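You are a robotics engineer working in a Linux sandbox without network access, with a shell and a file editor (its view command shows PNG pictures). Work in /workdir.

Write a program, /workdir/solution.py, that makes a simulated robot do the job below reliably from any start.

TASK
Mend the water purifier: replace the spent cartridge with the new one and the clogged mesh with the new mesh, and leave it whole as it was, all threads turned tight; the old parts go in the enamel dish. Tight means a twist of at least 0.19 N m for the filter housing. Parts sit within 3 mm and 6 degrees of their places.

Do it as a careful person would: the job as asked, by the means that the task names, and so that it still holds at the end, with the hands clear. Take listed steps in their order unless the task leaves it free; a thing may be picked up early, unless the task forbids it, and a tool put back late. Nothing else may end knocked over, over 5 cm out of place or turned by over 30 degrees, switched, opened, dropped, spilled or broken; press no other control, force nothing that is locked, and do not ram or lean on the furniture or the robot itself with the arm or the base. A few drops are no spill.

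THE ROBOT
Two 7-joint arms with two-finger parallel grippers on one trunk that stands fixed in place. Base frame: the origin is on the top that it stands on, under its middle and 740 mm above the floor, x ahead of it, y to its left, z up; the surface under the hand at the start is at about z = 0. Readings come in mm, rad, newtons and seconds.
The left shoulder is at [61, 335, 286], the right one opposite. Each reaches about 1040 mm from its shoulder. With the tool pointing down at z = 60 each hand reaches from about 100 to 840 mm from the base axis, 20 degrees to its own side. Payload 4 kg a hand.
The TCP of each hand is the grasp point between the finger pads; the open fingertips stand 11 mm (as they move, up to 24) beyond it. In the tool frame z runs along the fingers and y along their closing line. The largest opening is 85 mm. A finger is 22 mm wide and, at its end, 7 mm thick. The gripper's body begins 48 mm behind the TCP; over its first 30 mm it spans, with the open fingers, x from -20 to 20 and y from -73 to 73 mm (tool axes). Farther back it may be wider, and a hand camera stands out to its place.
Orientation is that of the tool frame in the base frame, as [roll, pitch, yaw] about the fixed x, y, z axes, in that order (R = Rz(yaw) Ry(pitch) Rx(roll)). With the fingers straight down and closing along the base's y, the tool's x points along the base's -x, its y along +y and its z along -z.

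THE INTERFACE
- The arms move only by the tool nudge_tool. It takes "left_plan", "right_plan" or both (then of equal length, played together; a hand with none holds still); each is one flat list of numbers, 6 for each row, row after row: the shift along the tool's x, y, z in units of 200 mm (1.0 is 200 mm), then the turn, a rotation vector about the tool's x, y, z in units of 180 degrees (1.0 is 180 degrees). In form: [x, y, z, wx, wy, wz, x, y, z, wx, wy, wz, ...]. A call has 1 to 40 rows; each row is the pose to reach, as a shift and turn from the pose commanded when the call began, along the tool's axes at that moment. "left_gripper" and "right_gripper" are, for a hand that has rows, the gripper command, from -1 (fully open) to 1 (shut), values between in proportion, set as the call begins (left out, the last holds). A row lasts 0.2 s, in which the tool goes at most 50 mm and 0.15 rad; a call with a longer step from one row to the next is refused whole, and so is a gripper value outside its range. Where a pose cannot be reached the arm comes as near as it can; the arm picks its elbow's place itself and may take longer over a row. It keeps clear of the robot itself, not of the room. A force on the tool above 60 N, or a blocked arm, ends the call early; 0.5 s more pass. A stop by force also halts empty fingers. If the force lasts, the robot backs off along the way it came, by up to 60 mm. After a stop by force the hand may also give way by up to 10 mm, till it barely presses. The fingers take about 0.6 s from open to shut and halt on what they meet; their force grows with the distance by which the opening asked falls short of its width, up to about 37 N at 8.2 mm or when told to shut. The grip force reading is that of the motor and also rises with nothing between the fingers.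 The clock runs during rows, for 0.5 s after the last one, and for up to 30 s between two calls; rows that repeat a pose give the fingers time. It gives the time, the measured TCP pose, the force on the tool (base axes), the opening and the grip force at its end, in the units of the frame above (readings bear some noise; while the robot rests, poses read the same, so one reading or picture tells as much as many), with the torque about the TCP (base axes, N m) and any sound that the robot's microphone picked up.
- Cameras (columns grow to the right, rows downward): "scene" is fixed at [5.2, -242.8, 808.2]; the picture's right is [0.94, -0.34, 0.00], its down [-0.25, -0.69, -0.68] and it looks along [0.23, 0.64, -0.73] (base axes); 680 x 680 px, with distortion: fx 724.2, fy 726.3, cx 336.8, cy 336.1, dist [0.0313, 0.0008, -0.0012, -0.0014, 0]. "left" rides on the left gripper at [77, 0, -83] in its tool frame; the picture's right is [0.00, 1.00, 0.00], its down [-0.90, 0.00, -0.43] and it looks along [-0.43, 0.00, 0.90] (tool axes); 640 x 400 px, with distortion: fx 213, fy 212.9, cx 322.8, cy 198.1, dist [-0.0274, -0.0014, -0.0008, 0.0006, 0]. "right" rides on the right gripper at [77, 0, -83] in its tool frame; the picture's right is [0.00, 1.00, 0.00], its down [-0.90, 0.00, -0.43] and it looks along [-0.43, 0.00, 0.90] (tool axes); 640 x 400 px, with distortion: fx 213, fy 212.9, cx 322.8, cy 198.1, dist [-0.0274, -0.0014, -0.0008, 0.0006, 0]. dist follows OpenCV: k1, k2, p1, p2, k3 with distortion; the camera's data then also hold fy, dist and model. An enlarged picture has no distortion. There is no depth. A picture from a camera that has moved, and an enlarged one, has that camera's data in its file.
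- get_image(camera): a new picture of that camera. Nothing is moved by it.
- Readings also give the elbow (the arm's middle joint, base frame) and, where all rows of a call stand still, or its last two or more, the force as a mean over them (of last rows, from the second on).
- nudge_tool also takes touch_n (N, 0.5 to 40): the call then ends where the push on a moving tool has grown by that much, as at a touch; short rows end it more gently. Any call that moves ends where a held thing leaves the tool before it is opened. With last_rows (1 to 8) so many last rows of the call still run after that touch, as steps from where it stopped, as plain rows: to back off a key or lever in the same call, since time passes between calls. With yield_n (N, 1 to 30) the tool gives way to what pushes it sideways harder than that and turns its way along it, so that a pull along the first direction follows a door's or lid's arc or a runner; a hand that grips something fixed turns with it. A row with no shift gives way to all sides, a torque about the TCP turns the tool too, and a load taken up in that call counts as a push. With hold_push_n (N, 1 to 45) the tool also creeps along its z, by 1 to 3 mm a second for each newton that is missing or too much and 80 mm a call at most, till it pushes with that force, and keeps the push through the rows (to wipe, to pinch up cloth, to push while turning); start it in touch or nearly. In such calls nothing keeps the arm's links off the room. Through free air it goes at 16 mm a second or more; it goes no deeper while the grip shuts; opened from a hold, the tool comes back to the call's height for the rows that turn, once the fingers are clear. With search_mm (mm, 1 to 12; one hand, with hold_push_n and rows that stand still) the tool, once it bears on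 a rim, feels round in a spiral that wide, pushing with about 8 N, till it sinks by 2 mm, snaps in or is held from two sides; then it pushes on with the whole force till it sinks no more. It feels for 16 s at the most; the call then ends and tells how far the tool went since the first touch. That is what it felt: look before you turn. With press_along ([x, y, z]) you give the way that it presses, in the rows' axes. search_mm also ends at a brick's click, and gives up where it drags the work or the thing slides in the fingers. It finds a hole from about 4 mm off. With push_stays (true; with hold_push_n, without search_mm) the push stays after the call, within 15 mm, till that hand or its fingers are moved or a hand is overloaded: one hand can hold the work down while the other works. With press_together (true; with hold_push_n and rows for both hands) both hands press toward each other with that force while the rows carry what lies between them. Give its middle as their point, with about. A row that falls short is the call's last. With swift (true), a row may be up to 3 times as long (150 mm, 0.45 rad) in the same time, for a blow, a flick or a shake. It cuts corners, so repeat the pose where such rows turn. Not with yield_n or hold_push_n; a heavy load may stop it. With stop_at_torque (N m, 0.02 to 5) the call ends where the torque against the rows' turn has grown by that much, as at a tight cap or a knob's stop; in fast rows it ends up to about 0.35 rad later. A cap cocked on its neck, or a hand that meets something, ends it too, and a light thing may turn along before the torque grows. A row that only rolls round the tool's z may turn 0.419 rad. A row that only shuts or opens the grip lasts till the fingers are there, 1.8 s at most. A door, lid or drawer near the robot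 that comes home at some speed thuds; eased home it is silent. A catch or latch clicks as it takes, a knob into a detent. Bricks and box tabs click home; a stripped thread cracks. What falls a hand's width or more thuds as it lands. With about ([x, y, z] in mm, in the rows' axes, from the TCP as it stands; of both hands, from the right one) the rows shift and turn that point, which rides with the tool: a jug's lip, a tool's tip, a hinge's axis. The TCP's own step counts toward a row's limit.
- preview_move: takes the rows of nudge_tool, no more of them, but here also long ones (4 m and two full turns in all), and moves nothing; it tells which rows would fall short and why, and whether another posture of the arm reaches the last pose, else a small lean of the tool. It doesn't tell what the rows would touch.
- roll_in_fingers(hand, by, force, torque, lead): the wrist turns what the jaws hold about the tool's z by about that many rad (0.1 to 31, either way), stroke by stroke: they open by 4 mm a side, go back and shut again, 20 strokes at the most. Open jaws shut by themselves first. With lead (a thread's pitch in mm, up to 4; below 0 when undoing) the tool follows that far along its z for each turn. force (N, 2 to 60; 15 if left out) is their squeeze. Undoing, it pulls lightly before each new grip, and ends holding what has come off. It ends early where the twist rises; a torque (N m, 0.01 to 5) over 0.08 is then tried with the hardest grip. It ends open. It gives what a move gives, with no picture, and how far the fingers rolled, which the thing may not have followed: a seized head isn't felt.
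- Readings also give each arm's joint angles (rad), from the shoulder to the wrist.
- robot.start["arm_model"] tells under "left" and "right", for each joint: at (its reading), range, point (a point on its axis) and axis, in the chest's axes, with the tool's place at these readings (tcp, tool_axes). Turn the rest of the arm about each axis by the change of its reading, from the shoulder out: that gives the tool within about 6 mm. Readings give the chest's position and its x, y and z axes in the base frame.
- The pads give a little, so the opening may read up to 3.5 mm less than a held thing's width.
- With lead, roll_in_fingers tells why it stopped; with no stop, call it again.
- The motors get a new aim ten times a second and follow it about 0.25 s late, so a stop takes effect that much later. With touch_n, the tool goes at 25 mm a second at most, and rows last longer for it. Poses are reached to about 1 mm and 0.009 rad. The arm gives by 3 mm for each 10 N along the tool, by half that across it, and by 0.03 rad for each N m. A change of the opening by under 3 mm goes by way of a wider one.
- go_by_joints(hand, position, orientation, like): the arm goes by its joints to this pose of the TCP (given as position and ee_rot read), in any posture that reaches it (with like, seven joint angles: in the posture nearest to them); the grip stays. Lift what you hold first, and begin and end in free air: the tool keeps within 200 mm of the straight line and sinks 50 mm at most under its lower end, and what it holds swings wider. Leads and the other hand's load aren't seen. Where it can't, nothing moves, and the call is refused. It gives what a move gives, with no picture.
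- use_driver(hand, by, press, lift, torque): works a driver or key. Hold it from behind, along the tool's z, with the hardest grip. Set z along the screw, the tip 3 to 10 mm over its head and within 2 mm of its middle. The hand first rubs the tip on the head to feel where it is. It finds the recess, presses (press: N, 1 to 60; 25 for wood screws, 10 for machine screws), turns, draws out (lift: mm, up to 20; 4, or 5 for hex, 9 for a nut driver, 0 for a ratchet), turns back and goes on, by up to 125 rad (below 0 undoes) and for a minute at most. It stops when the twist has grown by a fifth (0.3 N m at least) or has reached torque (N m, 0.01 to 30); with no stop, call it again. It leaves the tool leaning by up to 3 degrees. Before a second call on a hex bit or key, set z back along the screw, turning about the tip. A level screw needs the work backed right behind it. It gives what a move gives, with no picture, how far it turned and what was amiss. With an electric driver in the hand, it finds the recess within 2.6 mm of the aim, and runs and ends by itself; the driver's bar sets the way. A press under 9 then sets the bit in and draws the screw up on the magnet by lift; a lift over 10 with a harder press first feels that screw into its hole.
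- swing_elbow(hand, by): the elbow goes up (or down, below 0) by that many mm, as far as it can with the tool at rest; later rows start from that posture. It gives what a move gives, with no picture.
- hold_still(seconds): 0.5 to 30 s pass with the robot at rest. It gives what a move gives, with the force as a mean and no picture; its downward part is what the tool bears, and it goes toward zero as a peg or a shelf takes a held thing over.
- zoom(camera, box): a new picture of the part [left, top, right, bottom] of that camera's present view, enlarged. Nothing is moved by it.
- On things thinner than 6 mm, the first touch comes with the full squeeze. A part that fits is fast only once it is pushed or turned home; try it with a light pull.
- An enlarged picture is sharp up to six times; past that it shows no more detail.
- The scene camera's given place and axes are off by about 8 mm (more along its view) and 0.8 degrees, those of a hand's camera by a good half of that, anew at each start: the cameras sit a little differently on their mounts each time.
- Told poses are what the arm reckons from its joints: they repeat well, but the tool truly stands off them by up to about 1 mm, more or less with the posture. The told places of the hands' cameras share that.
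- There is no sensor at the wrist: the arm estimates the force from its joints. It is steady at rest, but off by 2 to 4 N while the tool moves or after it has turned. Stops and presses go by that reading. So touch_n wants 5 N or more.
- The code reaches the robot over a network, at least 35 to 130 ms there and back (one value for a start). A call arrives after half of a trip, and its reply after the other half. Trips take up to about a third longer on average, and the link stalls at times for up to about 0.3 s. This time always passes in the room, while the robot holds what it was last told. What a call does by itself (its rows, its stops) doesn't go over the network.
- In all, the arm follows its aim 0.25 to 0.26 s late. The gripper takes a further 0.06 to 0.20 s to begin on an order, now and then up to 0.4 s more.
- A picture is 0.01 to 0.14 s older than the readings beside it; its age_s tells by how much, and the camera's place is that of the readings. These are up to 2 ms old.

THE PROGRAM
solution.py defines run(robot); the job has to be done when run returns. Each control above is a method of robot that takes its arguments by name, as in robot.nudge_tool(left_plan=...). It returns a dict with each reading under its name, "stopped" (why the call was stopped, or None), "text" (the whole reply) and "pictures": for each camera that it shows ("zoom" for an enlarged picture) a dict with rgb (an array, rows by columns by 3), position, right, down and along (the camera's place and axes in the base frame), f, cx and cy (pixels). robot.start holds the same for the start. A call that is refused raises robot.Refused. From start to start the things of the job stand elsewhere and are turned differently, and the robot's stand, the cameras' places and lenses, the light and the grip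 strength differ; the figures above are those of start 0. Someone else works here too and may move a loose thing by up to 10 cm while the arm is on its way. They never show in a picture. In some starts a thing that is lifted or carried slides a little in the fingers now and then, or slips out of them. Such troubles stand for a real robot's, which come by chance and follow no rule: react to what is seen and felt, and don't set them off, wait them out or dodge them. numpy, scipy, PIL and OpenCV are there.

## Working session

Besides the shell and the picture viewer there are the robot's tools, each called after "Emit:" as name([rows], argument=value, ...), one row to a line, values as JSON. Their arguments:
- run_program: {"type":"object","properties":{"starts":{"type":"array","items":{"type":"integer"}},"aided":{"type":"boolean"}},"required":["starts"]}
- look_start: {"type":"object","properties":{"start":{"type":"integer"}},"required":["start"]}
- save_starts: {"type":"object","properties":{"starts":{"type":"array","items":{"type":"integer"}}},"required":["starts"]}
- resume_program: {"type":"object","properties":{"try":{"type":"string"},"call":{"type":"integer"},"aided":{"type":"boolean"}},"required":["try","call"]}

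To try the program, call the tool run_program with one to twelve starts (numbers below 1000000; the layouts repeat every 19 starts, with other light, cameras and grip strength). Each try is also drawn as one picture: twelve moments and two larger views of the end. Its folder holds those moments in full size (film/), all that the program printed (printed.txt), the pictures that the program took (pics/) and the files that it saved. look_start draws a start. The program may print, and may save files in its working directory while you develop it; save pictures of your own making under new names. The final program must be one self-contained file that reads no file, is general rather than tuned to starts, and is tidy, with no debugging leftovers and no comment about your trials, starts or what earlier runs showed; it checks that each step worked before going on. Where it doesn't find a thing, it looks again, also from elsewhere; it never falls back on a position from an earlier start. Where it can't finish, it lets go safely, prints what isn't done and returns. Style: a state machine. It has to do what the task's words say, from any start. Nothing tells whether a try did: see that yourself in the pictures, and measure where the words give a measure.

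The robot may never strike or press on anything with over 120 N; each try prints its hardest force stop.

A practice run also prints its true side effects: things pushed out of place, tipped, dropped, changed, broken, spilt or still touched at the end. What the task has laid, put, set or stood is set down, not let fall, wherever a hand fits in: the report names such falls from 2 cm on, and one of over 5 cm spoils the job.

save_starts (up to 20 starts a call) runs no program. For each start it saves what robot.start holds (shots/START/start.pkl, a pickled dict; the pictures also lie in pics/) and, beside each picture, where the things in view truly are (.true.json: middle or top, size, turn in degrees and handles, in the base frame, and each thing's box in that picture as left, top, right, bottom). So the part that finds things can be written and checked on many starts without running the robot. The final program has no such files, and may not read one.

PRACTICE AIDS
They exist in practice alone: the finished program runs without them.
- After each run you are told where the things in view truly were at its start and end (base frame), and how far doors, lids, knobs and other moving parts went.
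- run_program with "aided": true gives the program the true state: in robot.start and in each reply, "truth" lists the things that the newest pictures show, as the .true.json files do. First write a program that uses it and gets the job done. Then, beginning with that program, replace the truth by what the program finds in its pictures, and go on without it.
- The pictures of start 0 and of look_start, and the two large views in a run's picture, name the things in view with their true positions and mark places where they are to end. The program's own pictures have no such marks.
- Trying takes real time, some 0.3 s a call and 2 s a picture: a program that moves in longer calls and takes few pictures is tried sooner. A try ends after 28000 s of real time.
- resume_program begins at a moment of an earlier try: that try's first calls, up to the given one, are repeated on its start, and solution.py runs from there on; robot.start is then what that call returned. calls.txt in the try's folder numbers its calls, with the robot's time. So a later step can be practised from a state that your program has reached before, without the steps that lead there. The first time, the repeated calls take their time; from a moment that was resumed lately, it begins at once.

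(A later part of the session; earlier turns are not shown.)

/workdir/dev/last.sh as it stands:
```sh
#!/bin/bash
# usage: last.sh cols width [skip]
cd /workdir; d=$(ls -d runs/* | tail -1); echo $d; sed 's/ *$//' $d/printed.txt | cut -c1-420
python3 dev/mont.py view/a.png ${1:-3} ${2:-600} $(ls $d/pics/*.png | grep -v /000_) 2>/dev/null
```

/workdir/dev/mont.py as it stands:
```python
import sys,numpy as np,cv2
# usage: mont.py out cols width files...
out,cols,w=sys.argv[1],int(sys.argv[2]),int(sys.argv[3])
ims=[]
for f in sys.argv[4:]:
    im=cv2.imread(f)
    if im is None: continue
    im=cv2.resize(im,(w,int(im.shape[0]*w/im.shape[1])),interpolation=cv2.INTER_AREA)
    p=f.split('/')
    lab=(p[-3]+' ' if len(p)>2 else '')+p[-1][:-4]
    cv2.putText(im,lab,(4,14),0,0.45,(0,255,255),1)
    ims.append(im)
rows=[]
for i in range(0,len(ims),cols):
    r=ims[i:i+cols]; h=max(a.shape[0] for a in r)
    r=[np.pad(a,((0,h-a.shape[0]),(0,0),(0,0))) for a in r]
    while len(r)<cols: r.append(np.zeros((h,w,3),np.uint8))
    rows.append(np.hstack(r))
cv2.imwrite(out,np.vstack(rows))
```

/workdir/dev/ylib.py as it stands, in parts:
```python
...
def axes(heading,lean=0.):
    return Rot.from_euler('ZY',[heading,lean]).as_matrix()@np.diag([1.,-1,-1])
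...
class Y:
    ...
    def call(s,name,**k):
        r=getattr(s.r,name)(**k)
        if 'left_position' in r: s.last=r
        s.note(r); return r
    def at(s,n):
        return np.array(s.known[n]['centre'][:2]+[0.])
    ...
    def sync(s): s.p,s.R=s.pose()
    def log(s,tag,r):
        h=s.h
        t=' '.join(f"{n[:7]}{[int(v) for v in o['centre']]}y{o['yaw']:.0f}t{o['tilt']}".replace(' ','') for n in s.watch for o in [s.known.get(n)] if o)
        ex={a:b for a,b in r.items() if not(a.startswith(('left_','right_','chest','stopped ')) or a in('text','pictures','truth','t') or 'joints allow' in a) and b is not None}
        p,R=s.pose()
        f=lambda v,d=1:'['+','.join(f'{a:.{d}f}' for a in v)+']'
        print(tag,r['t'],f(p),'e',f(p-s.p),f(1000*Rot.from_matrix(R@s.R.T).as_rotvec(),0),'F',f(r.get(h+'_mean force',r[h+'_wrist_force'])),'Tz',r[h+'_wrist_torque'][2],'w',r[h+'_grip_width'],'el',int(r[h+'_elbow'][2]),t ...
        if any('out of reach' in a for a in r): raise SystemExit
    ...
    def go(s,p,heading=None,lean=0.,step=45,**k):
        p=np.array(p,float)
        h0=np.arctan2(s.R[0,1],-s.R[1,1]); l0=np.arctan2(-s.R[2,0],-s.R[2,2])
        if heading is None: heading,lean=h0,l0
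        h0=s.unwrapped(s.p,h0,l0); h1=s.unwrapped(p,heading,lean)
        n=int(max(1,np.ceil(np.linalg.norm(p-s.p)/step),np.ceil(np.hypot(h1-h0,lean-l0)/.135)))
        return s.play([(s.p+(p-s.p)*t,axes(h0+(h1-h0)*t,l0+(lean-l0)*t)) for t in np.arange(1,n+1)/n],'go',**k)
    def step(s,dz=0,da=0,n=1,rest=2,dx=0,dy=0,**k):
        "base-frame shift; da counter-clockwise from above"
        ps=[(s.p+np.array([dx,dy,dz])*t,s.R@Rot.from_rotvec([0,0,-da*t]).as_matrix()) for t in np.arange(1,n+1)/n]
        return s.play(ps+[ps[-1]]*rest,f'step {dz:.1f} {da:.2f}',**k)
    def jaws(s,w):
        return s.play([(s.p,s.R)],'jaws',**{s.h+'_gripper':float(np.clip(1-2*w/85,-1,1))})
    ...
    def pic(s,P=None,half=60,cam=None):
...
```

View /workdir/view/a.png

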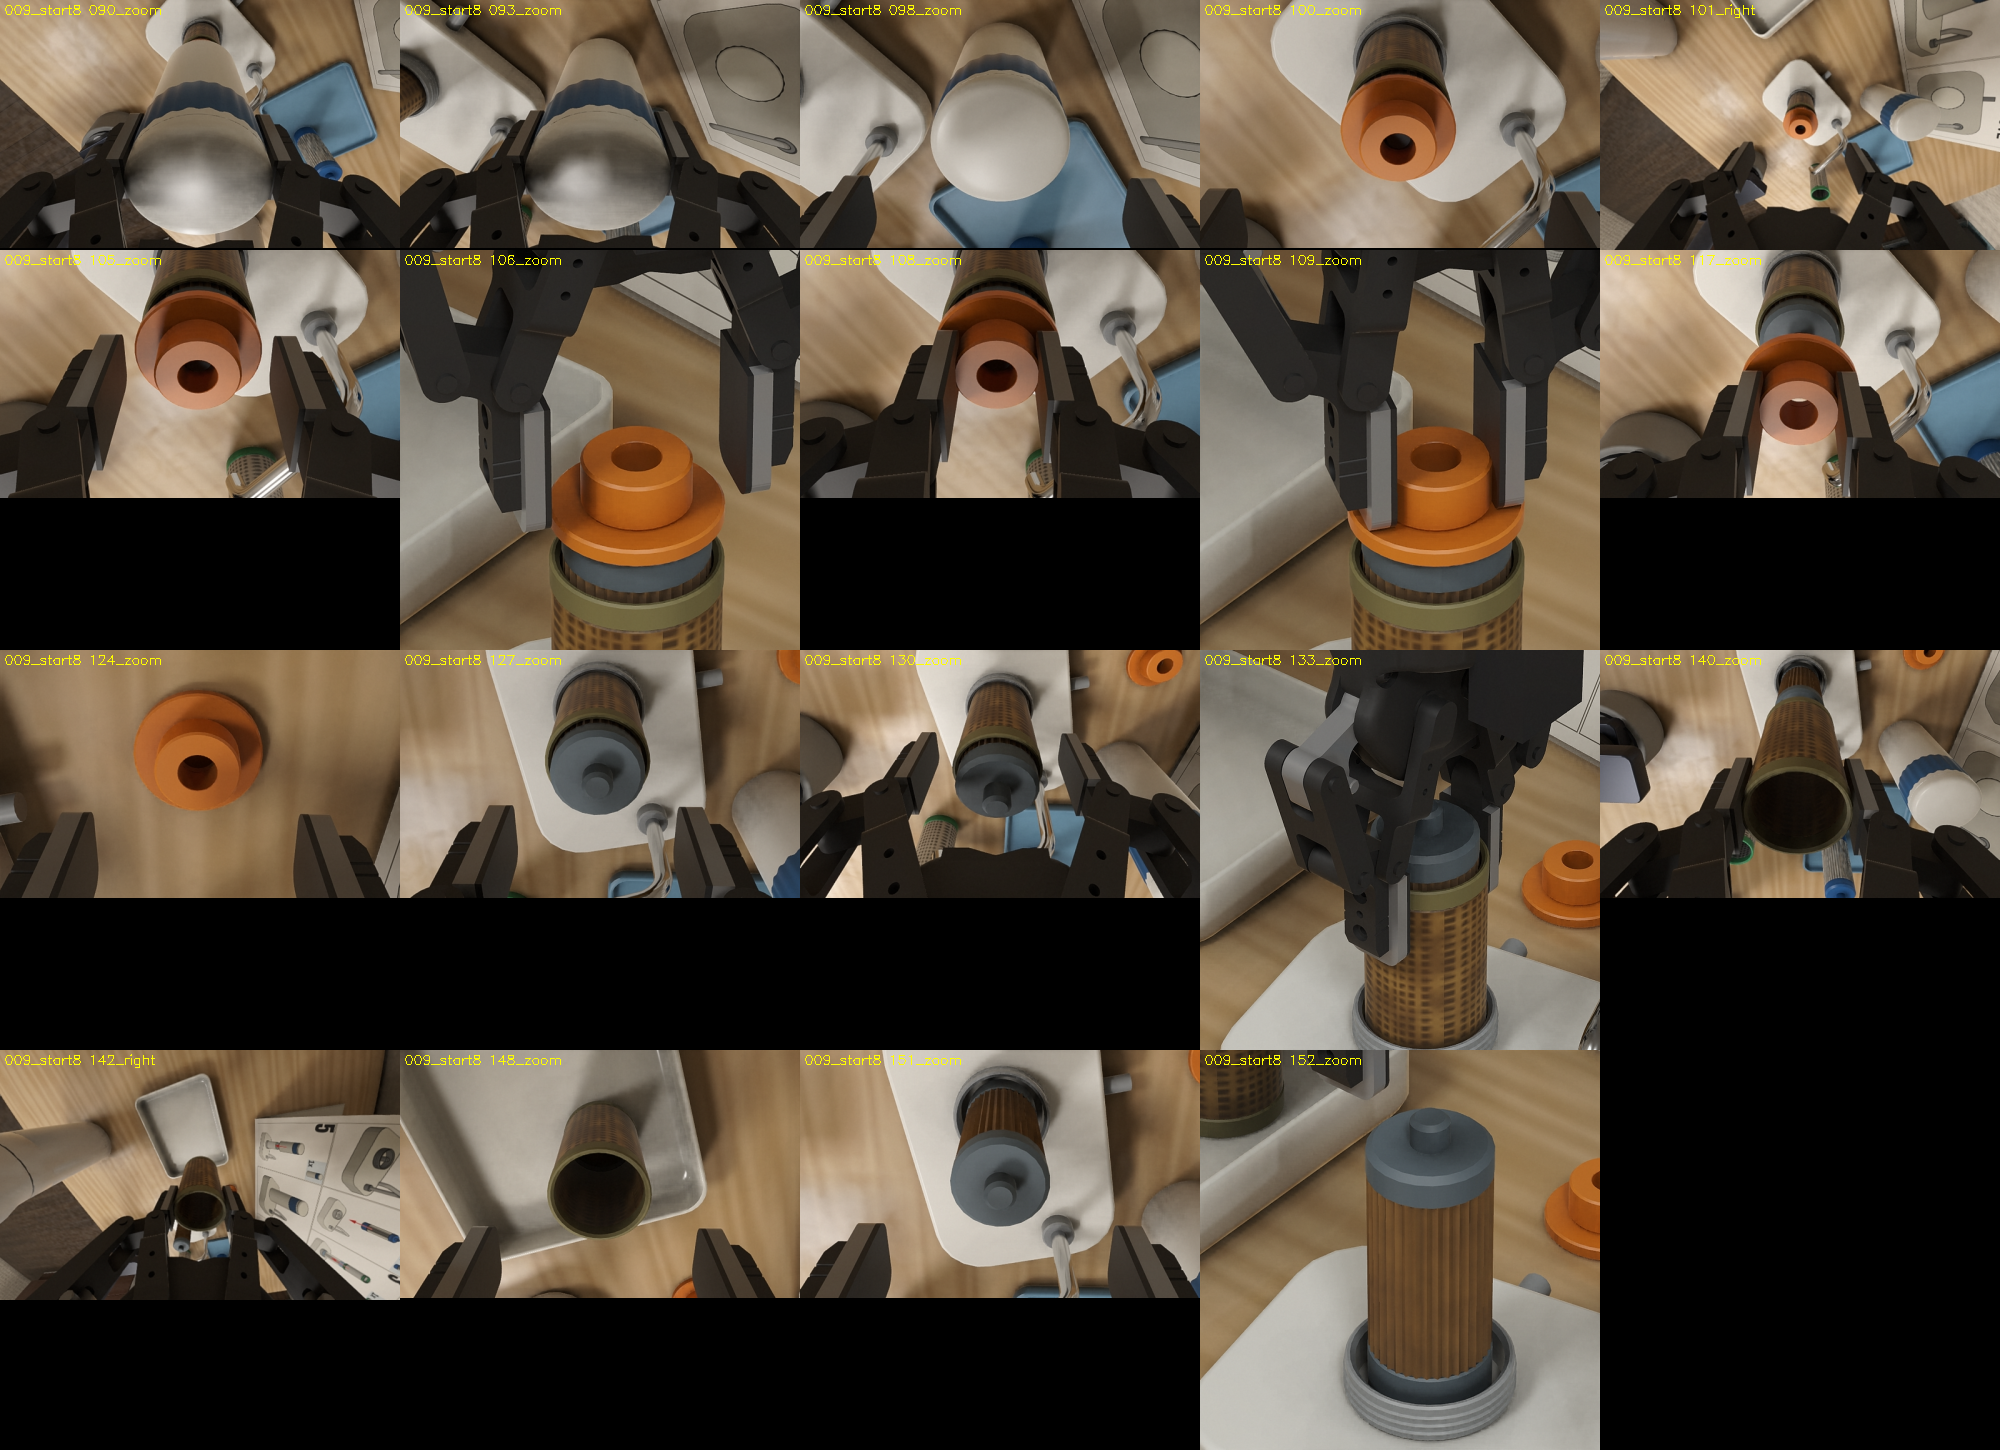

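```bash
cd /workdir; sed -i "s/str(ex)\[:230\] if ex else ''/str(ex).replace('the force on the tool changed by as much as was asked; the commanded pose now lies on the row\\\\'s line, as far along as the tool got','touch').replace(' (right hand)','')[:230] if ex else ''/" dev/ylib.py; sed -i "s/    def log(s,tag,r):/    quiet=False\n    def log(s,tag,r):\n        if s.quiet and not r['stopped'] and not any('out of reach' in a for a in r): return/" dev/ylib.py; cat > solution.py <<'E'
import sys; sys.path.insert(0,'/workdir/dev')
from ylib import *
def run(robot):
  try:
    x=Y(robot); x.R=axes(np.arctan2(x.R[1,0],x.R[0,0]))
    H=np.array([218,77,0.]); A=np.array([350,-6,0.]); B=np.array([350,110,0.]); C=np.array([276,-168,0.]); M=np.array([148,-118,0.])
    def trial(offs,above,depth,hd,ln=0,n=8):
        for dx in offs:
            x.quiet=True
            x.go(H+[dx,0,above],hd,ln)
            x.quiet=False; print('dx',dx,end=' ')
            x.step(-depth,0,n,touch_n=7)
            x.quiet=True
            if dx: x.go([*x.p[:2],above])
    x.quiet=True
    x.step(70,0,4); x.pic(H+[0,0,170],60)
    D=np.array([250,270,0.])
    x.go(D+[0,0,200],0.3); x.go(D+[0,0,98]); x.step(-16,0,8,touch_n=6); x.jaws(60); x.go(D+[0,0,170]); x.pic()
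    x.go(H+[0,0,170],1.6); x.pic(H+[0,0,40],40); x.pic(H+[0,0,45],40,'scene'); x.go(H+[0,0,130],1.6); x.pic(H+[0,0,40],40); x.go(H+[0,0,170],1.6)
    x.go(C+[0,0,170],1.0); x.pic(C+[0,0,80],50); C=x.at('cartridge'); x.go(C+[0,0,170]); x.go(C+[0,0,89],step=20); x.jaws(0); x.pic(C+[0,0,70],60)
    x.go(C+[0,0,225]); x.go(H+[0,0,225],1.6); x.go(H+[0,0,150]); x.pic(H+[0,0,110],70); x.pic(H+[0,0,90],70,'scene')
    x.watch=('purifier foot','cartridge')
    trial([1.5,3,4.5,0],150,38,1.6,n=14)
    x.jaws(60); x.go(H+[0,0,180]); x.pic(H+[0,0,100],50); x.pic(H+[0,0,80],60,'scene')
    x.jaws(70); x.go(M+[0,0,180],0.9,.25); x.go(M+[0,0,135]); x.pic(M+[0,0,60],50); M=x.at('mesh'); x.go(M+[0,0,135]); x.go(M+[0,0,75],step=20); x.jaws(0); x.pic(M+[0,0,55],60)
    x.go(M+[0,0,225]); x.go(H+[0,0,225],1.6,.25); x.go(H+[0,0,210]); x.pic(H+[0,0,180],60); x.pic(H+[0,0,160],70,'scene')
    x.watch=('purifier foot','cartridge','mesh')
    trial([1.5,3,4.5,0],205,24,1.6,.25,n=10)
    x.quiet=False; x.step(-80,0,16,touch_n=7); x.quiet=True
    x.jaws(66); x.go(H+[0,0,180]); x.go(H+[0,0,180],1.6); x.pic(H+[0,0,100],50); x.pic(H+[0,0,80],60,'scene')
    x.jaws(50); x.go(B+[0,0,180],1.6); x.go(B+[0,0,80]); x.pic(B+[0,0,10],40); B=x.at('retainer'); x.go(B+[0,0,30],step=20); x.jaws(0)
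    x.go(B+[0,0,180]); x.go(H+[0,0,180]); x.go(H+[0,0,167]); x.pic(H+[0,0,135],45)
    x.watch=('purifier foot','cartridge','retainer')
    trial([1.5,2.5,3.5,0],167,18,1.6,n=9)
    x.jaws(50); x.go(H+[0,0,190]); x.pic(H+[0,0,110],50); x.pic(H+[0,0,120],30,'scene')
    x.jaws(85); x.go(A+[0,0,190],1.0); x.pic(A+[0,0,90],60); A=x.at('filter housing'); x.go(A+[0,0,190]); x.go(A+[0,0,100],step=20); x.jaws(0)
    x.go(A+[0,0,250]); x.go(H+[0,0,250],2.6); x.pic(H+[0,0,210],70); x.pic(H+[0,0,190],90,'scene')
    x.watch=('purifier foot','retainer','filter housing')
    x.quiet=False; x.step(-100,0,20,touch_n=7)
    trial([1.5,-1.5,0],150,16,2.6,n=8)
  finally: print(' '*3000)
E
```

```text
(no output)
```

Emit:
resume_program(try="009_start8", call=137, aided=true)

```text
start 8: the program ran to its end; ended at 329 s after 114 calls; force stops 0; side effects: purifier housing is still touched; picture: runs/010_start8/film.png
truly, at the start (base frame, mm): purifier foot middle [222.0, 56.0, 56.0], turned -80.0 degrees; cartridge middle [276.0, -168.0, 55.0], turned 52.0 degrees; mesh middle [148.0, -118.0, 40.0], turned -74.0 degrees; filter housing middle [217.0, 76.0, 92.0], turned -80.0 degrees; enamel dish top [286.0, 292.0, 4.0], turned -88.0 degrees; water purifier leaflet middle [515.0, 64.0, 133.0], turned -95.0 degrees; blue tray middle [306.0, -152.0, 6.0], turned -89.0 degrees; enamel dish middle [286.0, 292.0, 15.0], turned -88.0 degrees
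truly, at the end (base frame, mm): purifier foot middle [222.0, 58.0, 56.0], turned -78.0 degrees; cartridge middle [216.0, 77.0, 81.0], turned 87.0 degrees; mesh middle [217.0, 77.0, 70.0], turned -35.0 degrees; retainer middle [216.0, 77.0, 131.0], turned -42.0 degrees; filter housing middle [216.0, 77.0, 101.0], turned -129.0 degrees; spent cartridge middle [249.0, 271.0, 55.0], turned -151.0 degrees; clogged mesh middle [310.0, 255.0, 44.0], turned -94.0 degrees; enamel dish top [286.0, 292.0, 4.0], turned -88.0 degrees; enamel dish middle [286.0, 292.0, 15.0], turned -88.0 degrees; blue tray middle [306.0, -152.0, 6.0], turned -89.0 degrees; water purifier leaflet middle [515.0, 64.0, 133.0], turned -95.0 degrees
```

```bash
/workdir/dev/last.sh 6 330; tail -2 $(ls -d /workdir/runs/* | tail -1)/calls.txt | tr '\n' ';'
```

```text
runs/010_start8
step -16.0 0.00 196.9 [249.9,270.4,88.5] e [0.0,0.0,0.0] [2,0,4] F [-0.9,0.2,-0.4] Tz 0.09 w 37.1 el 518  {'stopped': "stopped in row 9: touch"}
dx 1.5 step -38.0 0.00 220.9 [219.0,77.5,114.8] e [0.0,0.0,0.0] [-0,7,4] F [-1.1,2.3,0.0] Tz -0.09 w 37.4 el 616 purifie[224,58,56]y-77t0 cartrid[219,77,81]y86t1 {'stopped': "stopped in row 15: touch"}
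dx 3 step -38.0 0.00 226.3 [219.4,77.7,114.9] e [0.0,0.0,0.0] [-2,12,2] F [-0.7,-1.8,-0.2] Tz 0.14 w 37.4 el 615 purifie[224,58,56]y-77t0 cartrid[219,77,81]y86t1 {'stopped': "stopped in row 15: touch"}
dx 4.5 step -38.0 0.00 230.8 [221.4,77.6,127.6] e [0.0,0.0,0.0] [-1,25,4] F [0.2,-2.0,1.5] Tz -0.09 w 37.4 el 619 purifie[224,58,56]y-77t0 cartrid[221,77,93]y86t2 {'stopped': "stopped in row 11: touch"}
dx 0 step -38.0 0.00 236.2 [218.8,76.9,114.8] e [0.0,0.0,0.0] [3,9,4] F [-3.7,1.1,5.6] Tz 0.09 w 37.1 el 618 purifie[224,58,56]y-77t0 cartrid[218,76,81]y86t1 {'stopped': "stopped in row 16: touch"}
dx 1.5 step -24.0 0.00 253.4 [220.0,77.1,195.6] e [0.0,0.0,0.0] [2,10,1] F [-0.9,-1.2,0.1] Tz -0.08 w 44.3 el 608 purifie[224,58,56]y-77t0 cartrid[218,77,81]y86t0 mesh[220,77,160]y-34t1 {'stopped': "stopped in row 7: touch"}
dx 3 step -24.0 0.00 256.9 [221.0,76.9,196.1] e [0.0,0.0,0.0] [4,12,3] F [-1.6,-0.5,-0.6] Tz 0.02 w 44.3 el 607 purifie[224,58,56]y-77t0 cartrid[218,77,81]y86t1 mesh[221,77,160]y-34t0 {'stopped': "stopped in row 6: touch"}
dx 4.5 step -24.0 0.00 260.3 [222.9,76.9,197.9] e [0.0,0.0,0.0] [2,12,3] F [0.7,-0.5,1.9] Tz 0.12 w 44.3 el 607 purifie[224,58,56]y-77t0 cartrid[218,77,81]y86t0 mesh[222,77,162]y-34t0 {'stopped': "stopped in row 5: touch"}
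dx 0 step -24.0 0.00 264.9 [217.9,77.1,180.9] e [-0.1,0.1,-0.1] [2,12,3] F [-0.5,0.7,2.1] Tz 0.13 w 44.3 el 604 purifie[224,58,56]y-77t0 cartrid[218,77,81]y86t0 mesh[218,78,145]y-34t0
step -80.0 0.00 269.0 [217.0,77.1,106.3] e [0.0,0.0,0.0] [-5,5,5] F [-1.5,-1.5,0.9] Tz -0.02 w 44.3 el 575 purifie[224,58,56]y-77t0 cartrid[218,77,81]y86t0 mesh[217,77,70]y-34t0 {'stopped': "stopped in row 17: touch"}
dx 1.5 step -18.0 0.00 285.9 [219.3,77.4,151.0] e [-0.2,0.4,2.0] [-2,7,6] F [-0.4,-1.0,3.4] Tz 0.2 w 26.6 el 630 purifie[224,58,56]y-77t0 cartrid[218,77,81]y86t1 retaine[219,77,131]y-43t1
dx 2.5 step -18.0 0.00 289.6 [220.1,77.7,157.4] e [0.0,0.0,0.0] [-2,7,6] F [1.0,-2.0,2.6] Tz -0.02 w 26.6 el 633 purifie[224,58,56]y-77t0 cartrid[219,77,81]y86t1 retaine[220,77,138]y-43t1 {'stopped': "stopped in row 7: touch"}
dx 3.5 step -18.0 0.00 293.2 [222.7,76.8,159.6] e [0.0,0.0,0.0] [-2,7,6] F [-0.6,0.4,-0.5] Tz 0.01 w 26.6 el 634 purifie[224,58,56]y-77t0 cartrid[218,77,81]y86t0 retaine[222,76,140]y-43t1 {'stopped': "stopped in row 7: touch"}
dx 0 step -18.0 0.00 297.7 [217.4,76.9,151.0] e [-0.6,-0.1,2.0] [-2,4,6] F [-0.8,-0.7,6.3] Tz 0.22 w 26.6 el 631 purifie[224,58,56]y-77t0 cartrid[218,77,81]y86t0 retaine[217,76,131]y-43t1
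step -100.0 0.00 317.1 [217.2,76.8,150.4] e [-0.8,-0.2,0.4] [-6,6,2] F [-0.8,0.9,0.2] Tz 0.03 w 59.8 el 609 purifie[224,58,56]y-77t0 retaine[217,76,131]y-43t0 filter[216,77,113]y-129t1
dx 1.5 step -16.0 0.00 320.2 [218.0,76.4,138.3] e [0.0,0.0,0.0] [-3,-2,2] F [1.3,-2.9,0.4] Tz 0.01 w 59.8 el 606 purifie[224,58,56]y-77t0 retaine[218,77,131]y-43t0 filter[218,77,101]y-129t0 {'stopped': "stopped in row 8: touch"}
dx -1.5 step -16.0 0.00 324.6 [217.5,77.0,138.7] e [0.0,0.0,0.0] [-1,8,4] F [-2.2,-2.5,-0.3] Tz 0.11 w 59.8 el 606 purifie[223,58,56]y-77t0 retaine[217,77,131]y-43t0 filter[217,77,101]y-129t0 {'stopped': "stopped in row 7: touch"}
dx 0 step -16.0 0.00 328.6 [217.0,76.5,138.4] e [0.0,0.0,0.0] [2,1,4] F [-1.3,-2.9,2.8] Tz -0.03 w 59.8 el 607 purifie[222,58,56]y-78t0 retaine[216,77,131]y-42t0 filter[216,77,101]y-129t0 {'stopped': "stopped in row 8: touch"}

250 326.3 s nudge_tool;251 328.6 s nudge_tool;
```

View /workdir/view/a.png

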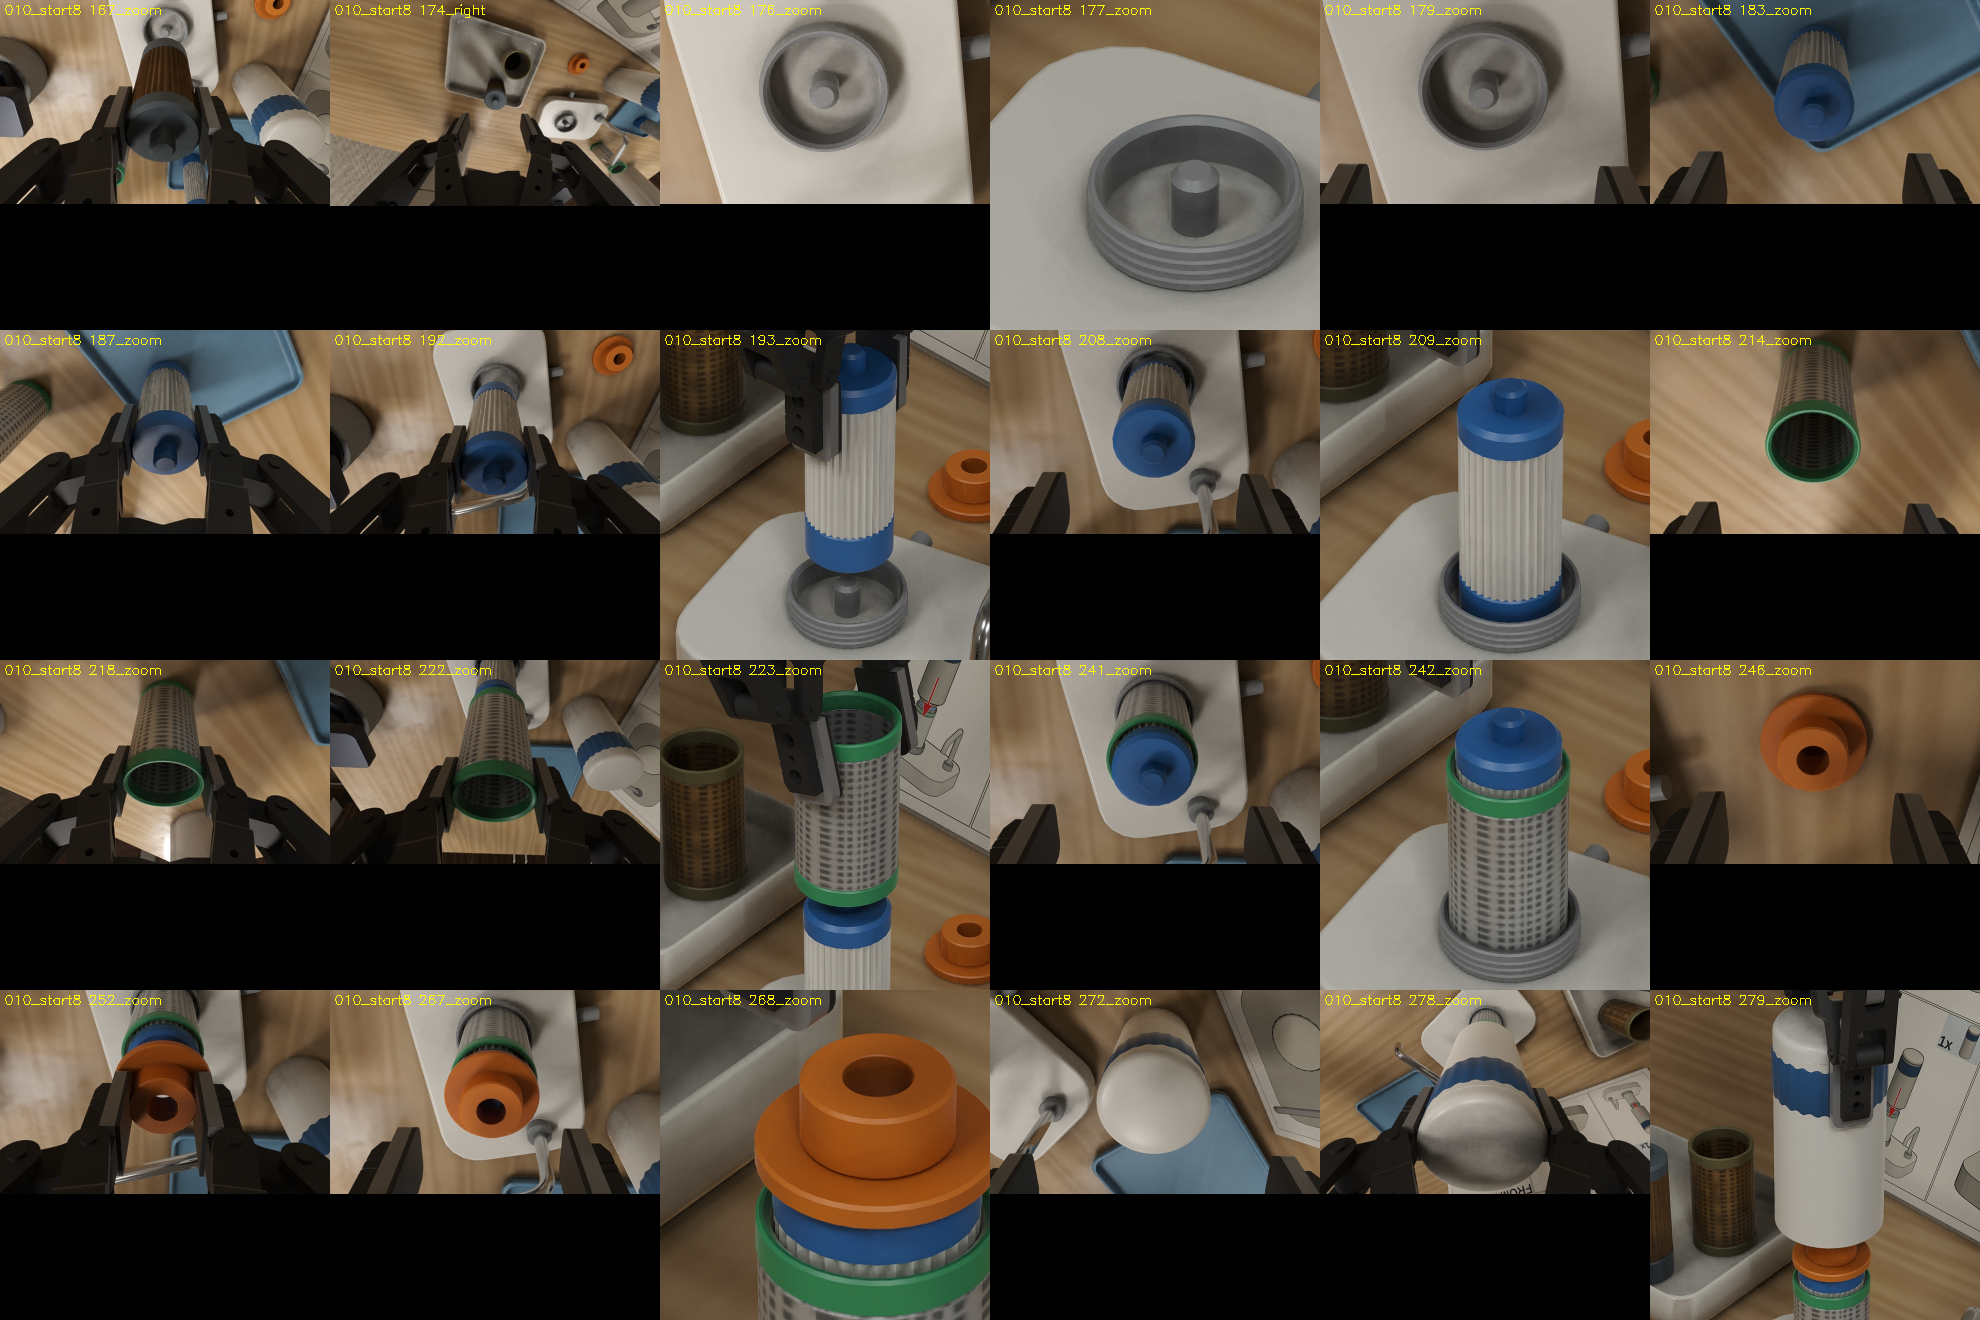

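```bash
cd /workdir; cat > solution.py <<'E'
import sys; sys.path.insert(0,'/workdir/dev')
from ylib import *
def run(robot):
  try:
    x=Y(robot)
    H=np.array([216.5,77,0.])
    x.watch=('purifier foot','filter housing')
    x.go(H+[0,0,138.4],2.6)
    for i in range(6):
        x.quiet=True
        x.step(-2.5,0,rest=0)
        x.quiet=False
        x.step(0,-2.9,10,stop_at_torque=0.2)
        x.quiet=True
        x.step(1,0,rest=0)
        x.jaws(76)
        x.step(0,2.9,8,rest=0)
        x.go(H+[0,0,138.4-1.38*(i+1)],2.6)
        x.jaws(0)
    x.quiet=False
    x.step(-4)
    for i in range(7): x.step(0,-.2,2)
    x.step(0,-1.0,25,stop_at_torque=0.4)
    x.pic(H+[0,0,45],40,'scene')
    for i in range(6): x.step(0,-.03,1)
  finally: print(' '*3000)
E
```

```text
(no output)
```

Emit:
resume_program(try="010_start8", call=251, aided=true)

```text
start 8: the program ran to its end; ended at 400 s after 42 calls; force stops 0; side effects: none; picture: runs/011_start8/film.png
truly, at the start (base frame, mm): purifier foot middle [222.0, 56.0, 56.0], turned -80.0 degrees; cartridge middle [276.0, -168.0, 55.0], turned 52.0 degrees; mesh middle [148.0, -118.0, 40.0], turned -74.0 degrees; filter housing middle [217.0, 76.0, 92.0], turned -80.0 degrees; enamel dish top [286.0, 292.0, 4.0], turned -88.0 degrees; water purifier leaflet middle [515.0, 64.0, 133.0], turned -95.0 degrees; blue tray middle [306.0, -152.0, 6.0], turned -89.0 degrees; enamel dish middle [286.0, 292.0, 15.0], turned -88.0 degrees
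truly, at the end (base frame, mm): purifier foot middle [221.0, 58.0, 56.0], turned -78.0 degrees; cartridge middle [215.0, 77.0, 81.0], turned 87.0 degrees; mesh middle [215.0, 77.0, 70.0], turned -35.0 degrees; filter housing middle [215.0, 77.0, 94.0], turned 108.0 degrees; spent cartridge middle [249.0, 271.0, 55.0], turned -151.0 degrees; clogged mesh middle [310.0, 255.0, 44.0], turned -94.0 degrees; enamel dish top [286.0, 292.0, 4.0], turned -88.0 degrees; enamel dish middle [286.0, 292.0, 15.0], turned -88.0 degrees; blue tray middle [306.0, -152.0, 6.0], turned -89.0 degrees; water purifier leaflet middle [515.0, 64.0, 133.0], turned -95.0 degrees
```

```bash
/workdir/dev/last.sh 6 330
```

```text
runs/011_start8
go 329.4 [216.8,76.6,138.6] e [0.3,-0.4,0.2] [1,2,4] F [-1.3,-3.0,2.6] Tz -0.04 w 59.8 el 606 purifie[222,58,56]y-78t0 filter[216,77,101]y-129t0
step 0.0 -2.90 334.4 [216.6,77.1,137.3] e [0.1,0.1,1.4] [5,6,1] F [-2.4,-1.6,4.6] Tz 0.04 w 59.8 el 639 purifie[222,58,56]y-78t0 filter[217,77,100]y65t0
step 0.0 -2.90 346.1 [215.6,77.0,135.9] e [-0.9,0.0,1.4] [7,9,1] F [-4.0,-3.8,9.2] Tz -0.3 w 60.1 el 638 purifie[222,58,56]y-78t0 filter[216,77,98]y-101t0
step 0.0 -2.90 358.9 [215.8,77.0,135.0] e [-0.7,0.0,1.9] [7,5,5] F [-2.5,-2.9,3.6] Tz -0.18 w 60.5 el 641 purifie[222,58,56]y-78t0 filter[216,77,97]y93t0
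step 0.0 -2.90 370.6 [215.9,77.2,133.7] e [-0.6,0.2,1.9] [6,6,-2] F [-3.6,-0.3,4.8] Tz -0.46 w 60.5 el 640 purifie[222,58,56]y-78t0 filter[216,77,96]y-73t0
step 0.0 -2.90 383.6 [216.0,77.2,132.0] e [-0.5,0.2,1.6] [7,3,1] F [0.1,-1.1,4.6] Tz 0.03 w 60.1 el 639 purifie[222,58,56]y-78t0 filter[216,77,94]y120t0
step 0.0 -2.90 392.8 [215.7,76.5,132.2] e [0.0,0.0,0.0] [0,0,0] F [-4.1,1.0,0.3] Tz 0.02 w 60.1 el 601 purifie[221,58,56]y-77t0 filter[215,77,94]y108t0 {'stopped': 'stopped in row 3: the torque grew by the amount asked; the commanded pose is now the measured one'}
go 399.6 [215.5,75.9,133.0] e [-1.0,-1.1,2.9] [5,-5,2861] F [-1.6,-0.4,-1.4] Tz 0.42 w 76.0 el 290 purifie[221,58,56]y-78t0 filter[215,77,94]y108t0 {'right hand out of reach, approached as far as the arm can': 'row 2 (row 2: joint 6, 7 at its end (1 is at the shoulder); short by 2.0 mm and 0.105 rad)'}
ls: cannot access 'runs/011_start8/pics/*.png': No such file or directory
```

```bash
cd /workdir; grep ' 392.8' runs/011_start8/calls.txt; cat > solution.py <<'E'
import sys; sys.path.insert(0,'/workdir/dev')
from ylib import *
def run(robot):
  try:
    x=Y(robot)
    H=np.array([215.5,77,0.])
    x.watch=('purifier foot','filter housing')
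    def tz(): print('   Tz',np.mean([x.call('hold_still',seconds=0.5)['right_wrist_torque'][2] for i in range(4)]).round(2))
    x.step(-3)
    x.step(0,-2.0,8)
    for i in range(22):
        x.step(0,-.1,1,rest=0)
        if x.known['purifier foot']['yaw']<-81: break
    tz(); x.jaws(76); tz()
    x.pic(H+[0,0,45],40,'scene'); x.pic()
  finally: print(' '*3000)
E
```

```text
289 392.8 s nudge_tool
```

Emit:
resume_program(try="011_start8", call=289, aided=true)

```text
start 8: the program ran to its end; ended at 426 s after 35 calls; force stops 0; side effects: none; picture: runs/012_start8/film.png
truly, at the start (base frame, mm): purifier foot middle [222.0, 56.0, 56.0], turned -80.0 degrees; cartridge middle [276.0, -168.0, 55.0], turned 52.0 degrees; mesh middle [148.0, -118.0, 40.0], turned -74.0 degrees; filter housing middle [217.0, 76.0, 92.0], turned -80.0 degrees; enamel dish top [286.0, 292.0, 4.0], turned -88.0 degrees; water purifier leaflet middle [515.0, 64.0, 133.0], turned -95.0 degrees; blue tray middle [306.0, -152.0, 6.0], turned -89.0 degrees; enamel dish middle [286.0, 292.0, 15.0], turned -88.0 degrees
truly, at the end (base frame, mm): purifier foot middle [223.0, 59.0, 56.0], turned -80.0 degrees; filter housing middle [218.0, 78.0, 92.0], turned -131.0 degrees; spent cartridge middle [249.0, 271.0, 55.0], turned -151.0 degrees; clogged mesh middle [310.0, 255.0, 44.0], turned -94.0 degrees; enamel dish top [286.0, 292.0, 4.0], turned -88.0 degrees; enamel dish middle [286.0, 292.0, 15.0], turned -88.0 degrees; blue tray middle [306.0, -152.0, 6.0], turned -89.0 degrees; water purifier leaflet middle [515.0, 64.0, 133.0], turned -95.0 degrees
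```

```bash
/workdir/dev/last.sh 6 330
```

```text
runs/012_start8
step -3.0 0.00 394.0 [215.7,76.6,132.2] e [0.0,0.0,3.0] [0,0,0] F [-6.1,-1.6,7.1] Tz 0.06 w 60.1 el 600 purifie[221,58,56]y-77t0 filter[215,77,94]y108t0
step 0.0 -2.00 396.7 [214.6,76.8,131.5] e [-1.1,0.2,2.3] [11,4,6] F [-5.4,1.9,6.3] Tz 0.01 w 60.1 el 652 purifie[221,58,56]y-77t0 filter[215,77,93]y-6t0
step 0.0 -0.10 397.5 [214.7,76.9,131.5] e [-1.0,0.3,2.3] [11,5,6] F [-6.4,1.2,8.0] Tz 0.1 w 60.1 el 651 purifie[221,58,56]y-77t0 filter[215,77,93]y-12t0
step 0.0 -0.10 398.3 [214.7,77.0,131.4] e [-1.0,0.4,2.2] [11,4,2] F [-5.9,2.8,7.5] Tz 0.13 w 60.1 el 651 purifie[221,58,56]y-77t0 filter[215,77,93]y-17t0
step 0.0 -0.10 399.1 [214.9,77.1,131.5] e [-0.8,0.5,2.3] [13,6,6] F [-5.0,2.0,7.0] Tz 0.05 w 60.1 el 650 purifie[221,58,56]y-78t0 filter[215,77,93]y-23t0
step 0.0 -0.10 399.9 [215.3,77.2,131.5] e [-0.4,0.6,2.3] [12,8,7] F [-3.8,1.8,7.4] Tz 0.21 w 60.1 el 650 purifie[221,58,56]y-78t0 filter[216,77,93]y-29t0
step 0.0 -0.10 400.7 [214.8,77.2,131.3] e [-0.9,0.6,2.1] [14,3,4] F [-4.7,1.2,7.4] Tz -0.02 w 60.1 el 648 purifie[221,58,56]y-78t0 filter[215,77,93]y-35t0
step 0.0 -0.10 401.7 [215.1,77.3,131.4] e [-0.6,0.7,2.2] [15,4,1] F [-4.9,1.1,9.2] Tz 0.05 w 60.1 el 648 purifie[221,58,56]y-78t0 filter[216,77,93]y-40t0
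step 0.0 -0.10 402.6 [215.0,77.4,131.3] e [-0.7,0.8,2.1] [15,3,5] F [-4.7,0.7,8.5] Tz 0.08 w 60.1 el 648 purifie[221,58,56]y-78t0 filter[215,77,93]y-46t0
step 0.0 -0.10 403.4 [215.0,77.4,131.2] e [-0.7,0.8,2.0] [16,2,3] F [-5.3,0.6,7.3] Tz -0.06 w 60.1 el 647 purifie[221,58,56]y-78t0 filter[215,77,93]y-52t0
step 0.0 -0.10 404.3 [215.0,77.5,131.2] e [-0.7,0.9,2.0] [17,-1,1] F [-5.6,0.1,7.6] Tz 0.08 w 60.1 el 646 purifie[221,58,56]y-78t0 filter[215,77,93]y-58t0
step 0.0 -0.10 405.1 [215.0,77.5,131.1] e [-0.7,0.9,1.9] [18,-2,5] F [-6.1,0.9,7.2] Tz -0.07 w 60.1 el 645 purifie[221,58,56]y-78t0 filter[215,77,93]y-63t0
step 0.0 -0.10 406.0 [215.6,77.7,131.2] e [-0.1,1.1,2.0] [17,1,5] F [-5.6,1.1,7.4] Tz -0.14 w 60.1 el 643 purifie[221,58,56]y-78t0 filter[216,77,93]y-69t0
step 0.0 -0.10 406.8 [215.4,77.7,131.1] e [-0.3,1.1,1.9] [16,-2,2] F [-5.2,1.2,7.7] Tz -0.07 w 59.8 el 641 purifie[221,58,56]y-78t0 filter[216,77,93]y-75t0
step 0.0 -0.10 407.7 [215.7,77.9,130.8] e [0.0,1.3,1.6] [14,-2,3] F [-3.6,0.8,7.5] Tz 0.1 w 59.8 el 640 purifie[221,58,56]y-78t0 filter[216,77,93]y-80t0
step 0.0 -0.10 408.6 [215.6,77.9,130.8] e [-0.1,1.3,1.6] [15,-3,2] F [-4.3,2.6,6.1] Tz 0.1 w 59.8 el 639 purifie[221,58,56]y-78t0 filter[216,77,93]y-86t0
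step 0.0 -0.10 409.5 [216.2,78.2,130.8] e [0.5,1.6,1.6] [12,0,2] F [-5.8,1.6,5.3] Tz 0.14 w 59.8 el 637 purifie[222,58,56]y-78t1 filter[216,78,93]y-92t1
step 0.0 -0.10 410.3 [216.4,78.2,130.8] e [0.7,1.6,1.6] [11,-0,3] F [-6.1,2.8,4.2] Tz 0.1 w 59.8 el 635 purifie[222,58,56]y-78t1 filter[216,78,93]y-98t1
step 0.0 -0.10 411.1 [216.1,78.2,130.6] e [0.4,1.6,1.4] [12,-3,5] F [-4.7,3.8,5.2] Tz 0.19 w 59.8 el 633 purifie[221,58,56]y-78t1 filter[216,77,93]y-103t1
step 0.0 -0.10 412.0 [216.3,78.2,130.6] e [0.6,1.6,1.4] [11,-3,5] F [-4.0,2.3,7.2] Tz 0.18 w 59.8 el 632 purifie[221,58,56]y-78t1 filter[216,77,93]y-109t1
step 0.0 -0.10 413.0 [216.6,78.3,130.7] e [0.9,1.7,1.5] [9,-3,11] F [-4.1,3.8,3.5] Tz 0.11 w 59.8 el 629 purifie[222,58,56]y-78t1 filter[216,77,93]y-114t1
step 0.0 -0.10 413.9 [217.5,79.5,130.4] e [1.8,2.9,1.2] [11,-14,10] F [-2.3,6.5,1.8] Tz 0.34 w 59.8 el 626 purifie[223,60,56]y-79t0 filter[218,79,92]y-120t0
step 0.0 -0.10 414.7 [218.3,79.0,130.3] e [2.6,2.4,1.1] [10,-15,14] F [-0.2,4.9,1.5] Tz 0.33 w 59.8 el 624 purifie[223,59,56]y-80t0 filter[218,78,92]y-126t0
step 0.0 -0.10 415.6 [218.5,78.9,130.2] e [2.8,2.3,1.0] [7,-15,11] F [0.0,3.9,3.7] Tz 0.38 w 59.8 el 622 purifie[223,59,56]y-80t0 filter[218,78,92]y-131t0
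   Tz 0.42
jaws 421.5 [218.6,78.8,130.2] e [2.9,2.2,1.0] [7,-15,9] F [-1.4,0.1,1.9] Tz 0.14 w 76.0 el 622 purifie[223,59,56]y-80t0 filter[218,78,92]y-131t0
   Tz 0.18
```

```bash
cd /workdir; tail -1 runs/012_start8/calls.txt; cat > solution.py <<'E'
import sys; sys.path.insert(0,'/workdir/dev')
from ylib import *
def run(robot):
  try:
    x=Y(robot)
    H=np.array([218,78,0.])
    x.watch=('purifier foot','filter housing')
    x.go(H+[0,0,130],1.6); x.jaws(0)
    x.step(-7,0,3)
    x.step(0,-1.0,34,stop_at_torque=0.55)
    for i in range(6): x.step(0,-.015,1,rest=0)
    x.step(-6,0,3)
    for i in range(10):
        x.step(0,-.015,1,rest=0)
    x.step(0,-.2,10)
    x.pic(H+[0,0,45],40,'scene'); x.pic()
  finally: print(' '*3000)
E
```

```text
324 426.2 s get_image
```

Emit:
resume_program(try="012_start8", call=322, aided=true)

```text
start 8: the program ran to its end; ended at 455 s after 24 calls; force stops 0; side effects: purifier housing is still touched; picture: runs/013_start8/film.png
truly, at the start (base frame, mm): purifier foot middle [222.0, 56.0, 56.0], turned -80.0 degrees; cartridge middle [276.0, -168.0, 55.0], turned 52.0 degrees; mesh middle [148.0, -118.0, 40.0], turned -74.0 degrees; filter housing middle [217.0, 76.0, 92.0], turned -80.0 degrees; enamel dish top [286.0, 292.0, 4.0], turned -88.0 degrees; water purifier leaflet middle [515.0, 64.0, 133.0], turned -95.0 degrees; blue tray middle [306.0, -152.0, 6.0], turned -89.0 degrees; enamel dish middle [286.0, 292.0, 15.0], turned -88.0 degrees
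truly, at the end (base frame, mm): purifier foot middle [220.0, 61.0, 56.0], turned -89.0 degrees; filter housing middle [219.0, 81.0, 92.0], turned -141.0 degrees; spent cartridge middle [249.0, 271.0, 55.0], turned -151.0 degrees; clogged mesh middle [310.0, 255.0, 44.0], turned -94.0 degrees; enamel dish top [286.0, 292.0, 4.0], turned -88.0 degrees; enamel dish middle [286.0, 292.0, 15.0], turned -88.0 degrees; blue tray middle [306.0, -152.0, 6.0], turned -89.0 degrees; water purifier leaflet middle [515.0, 64.0, 133.0], turned -95.0 degrees
```

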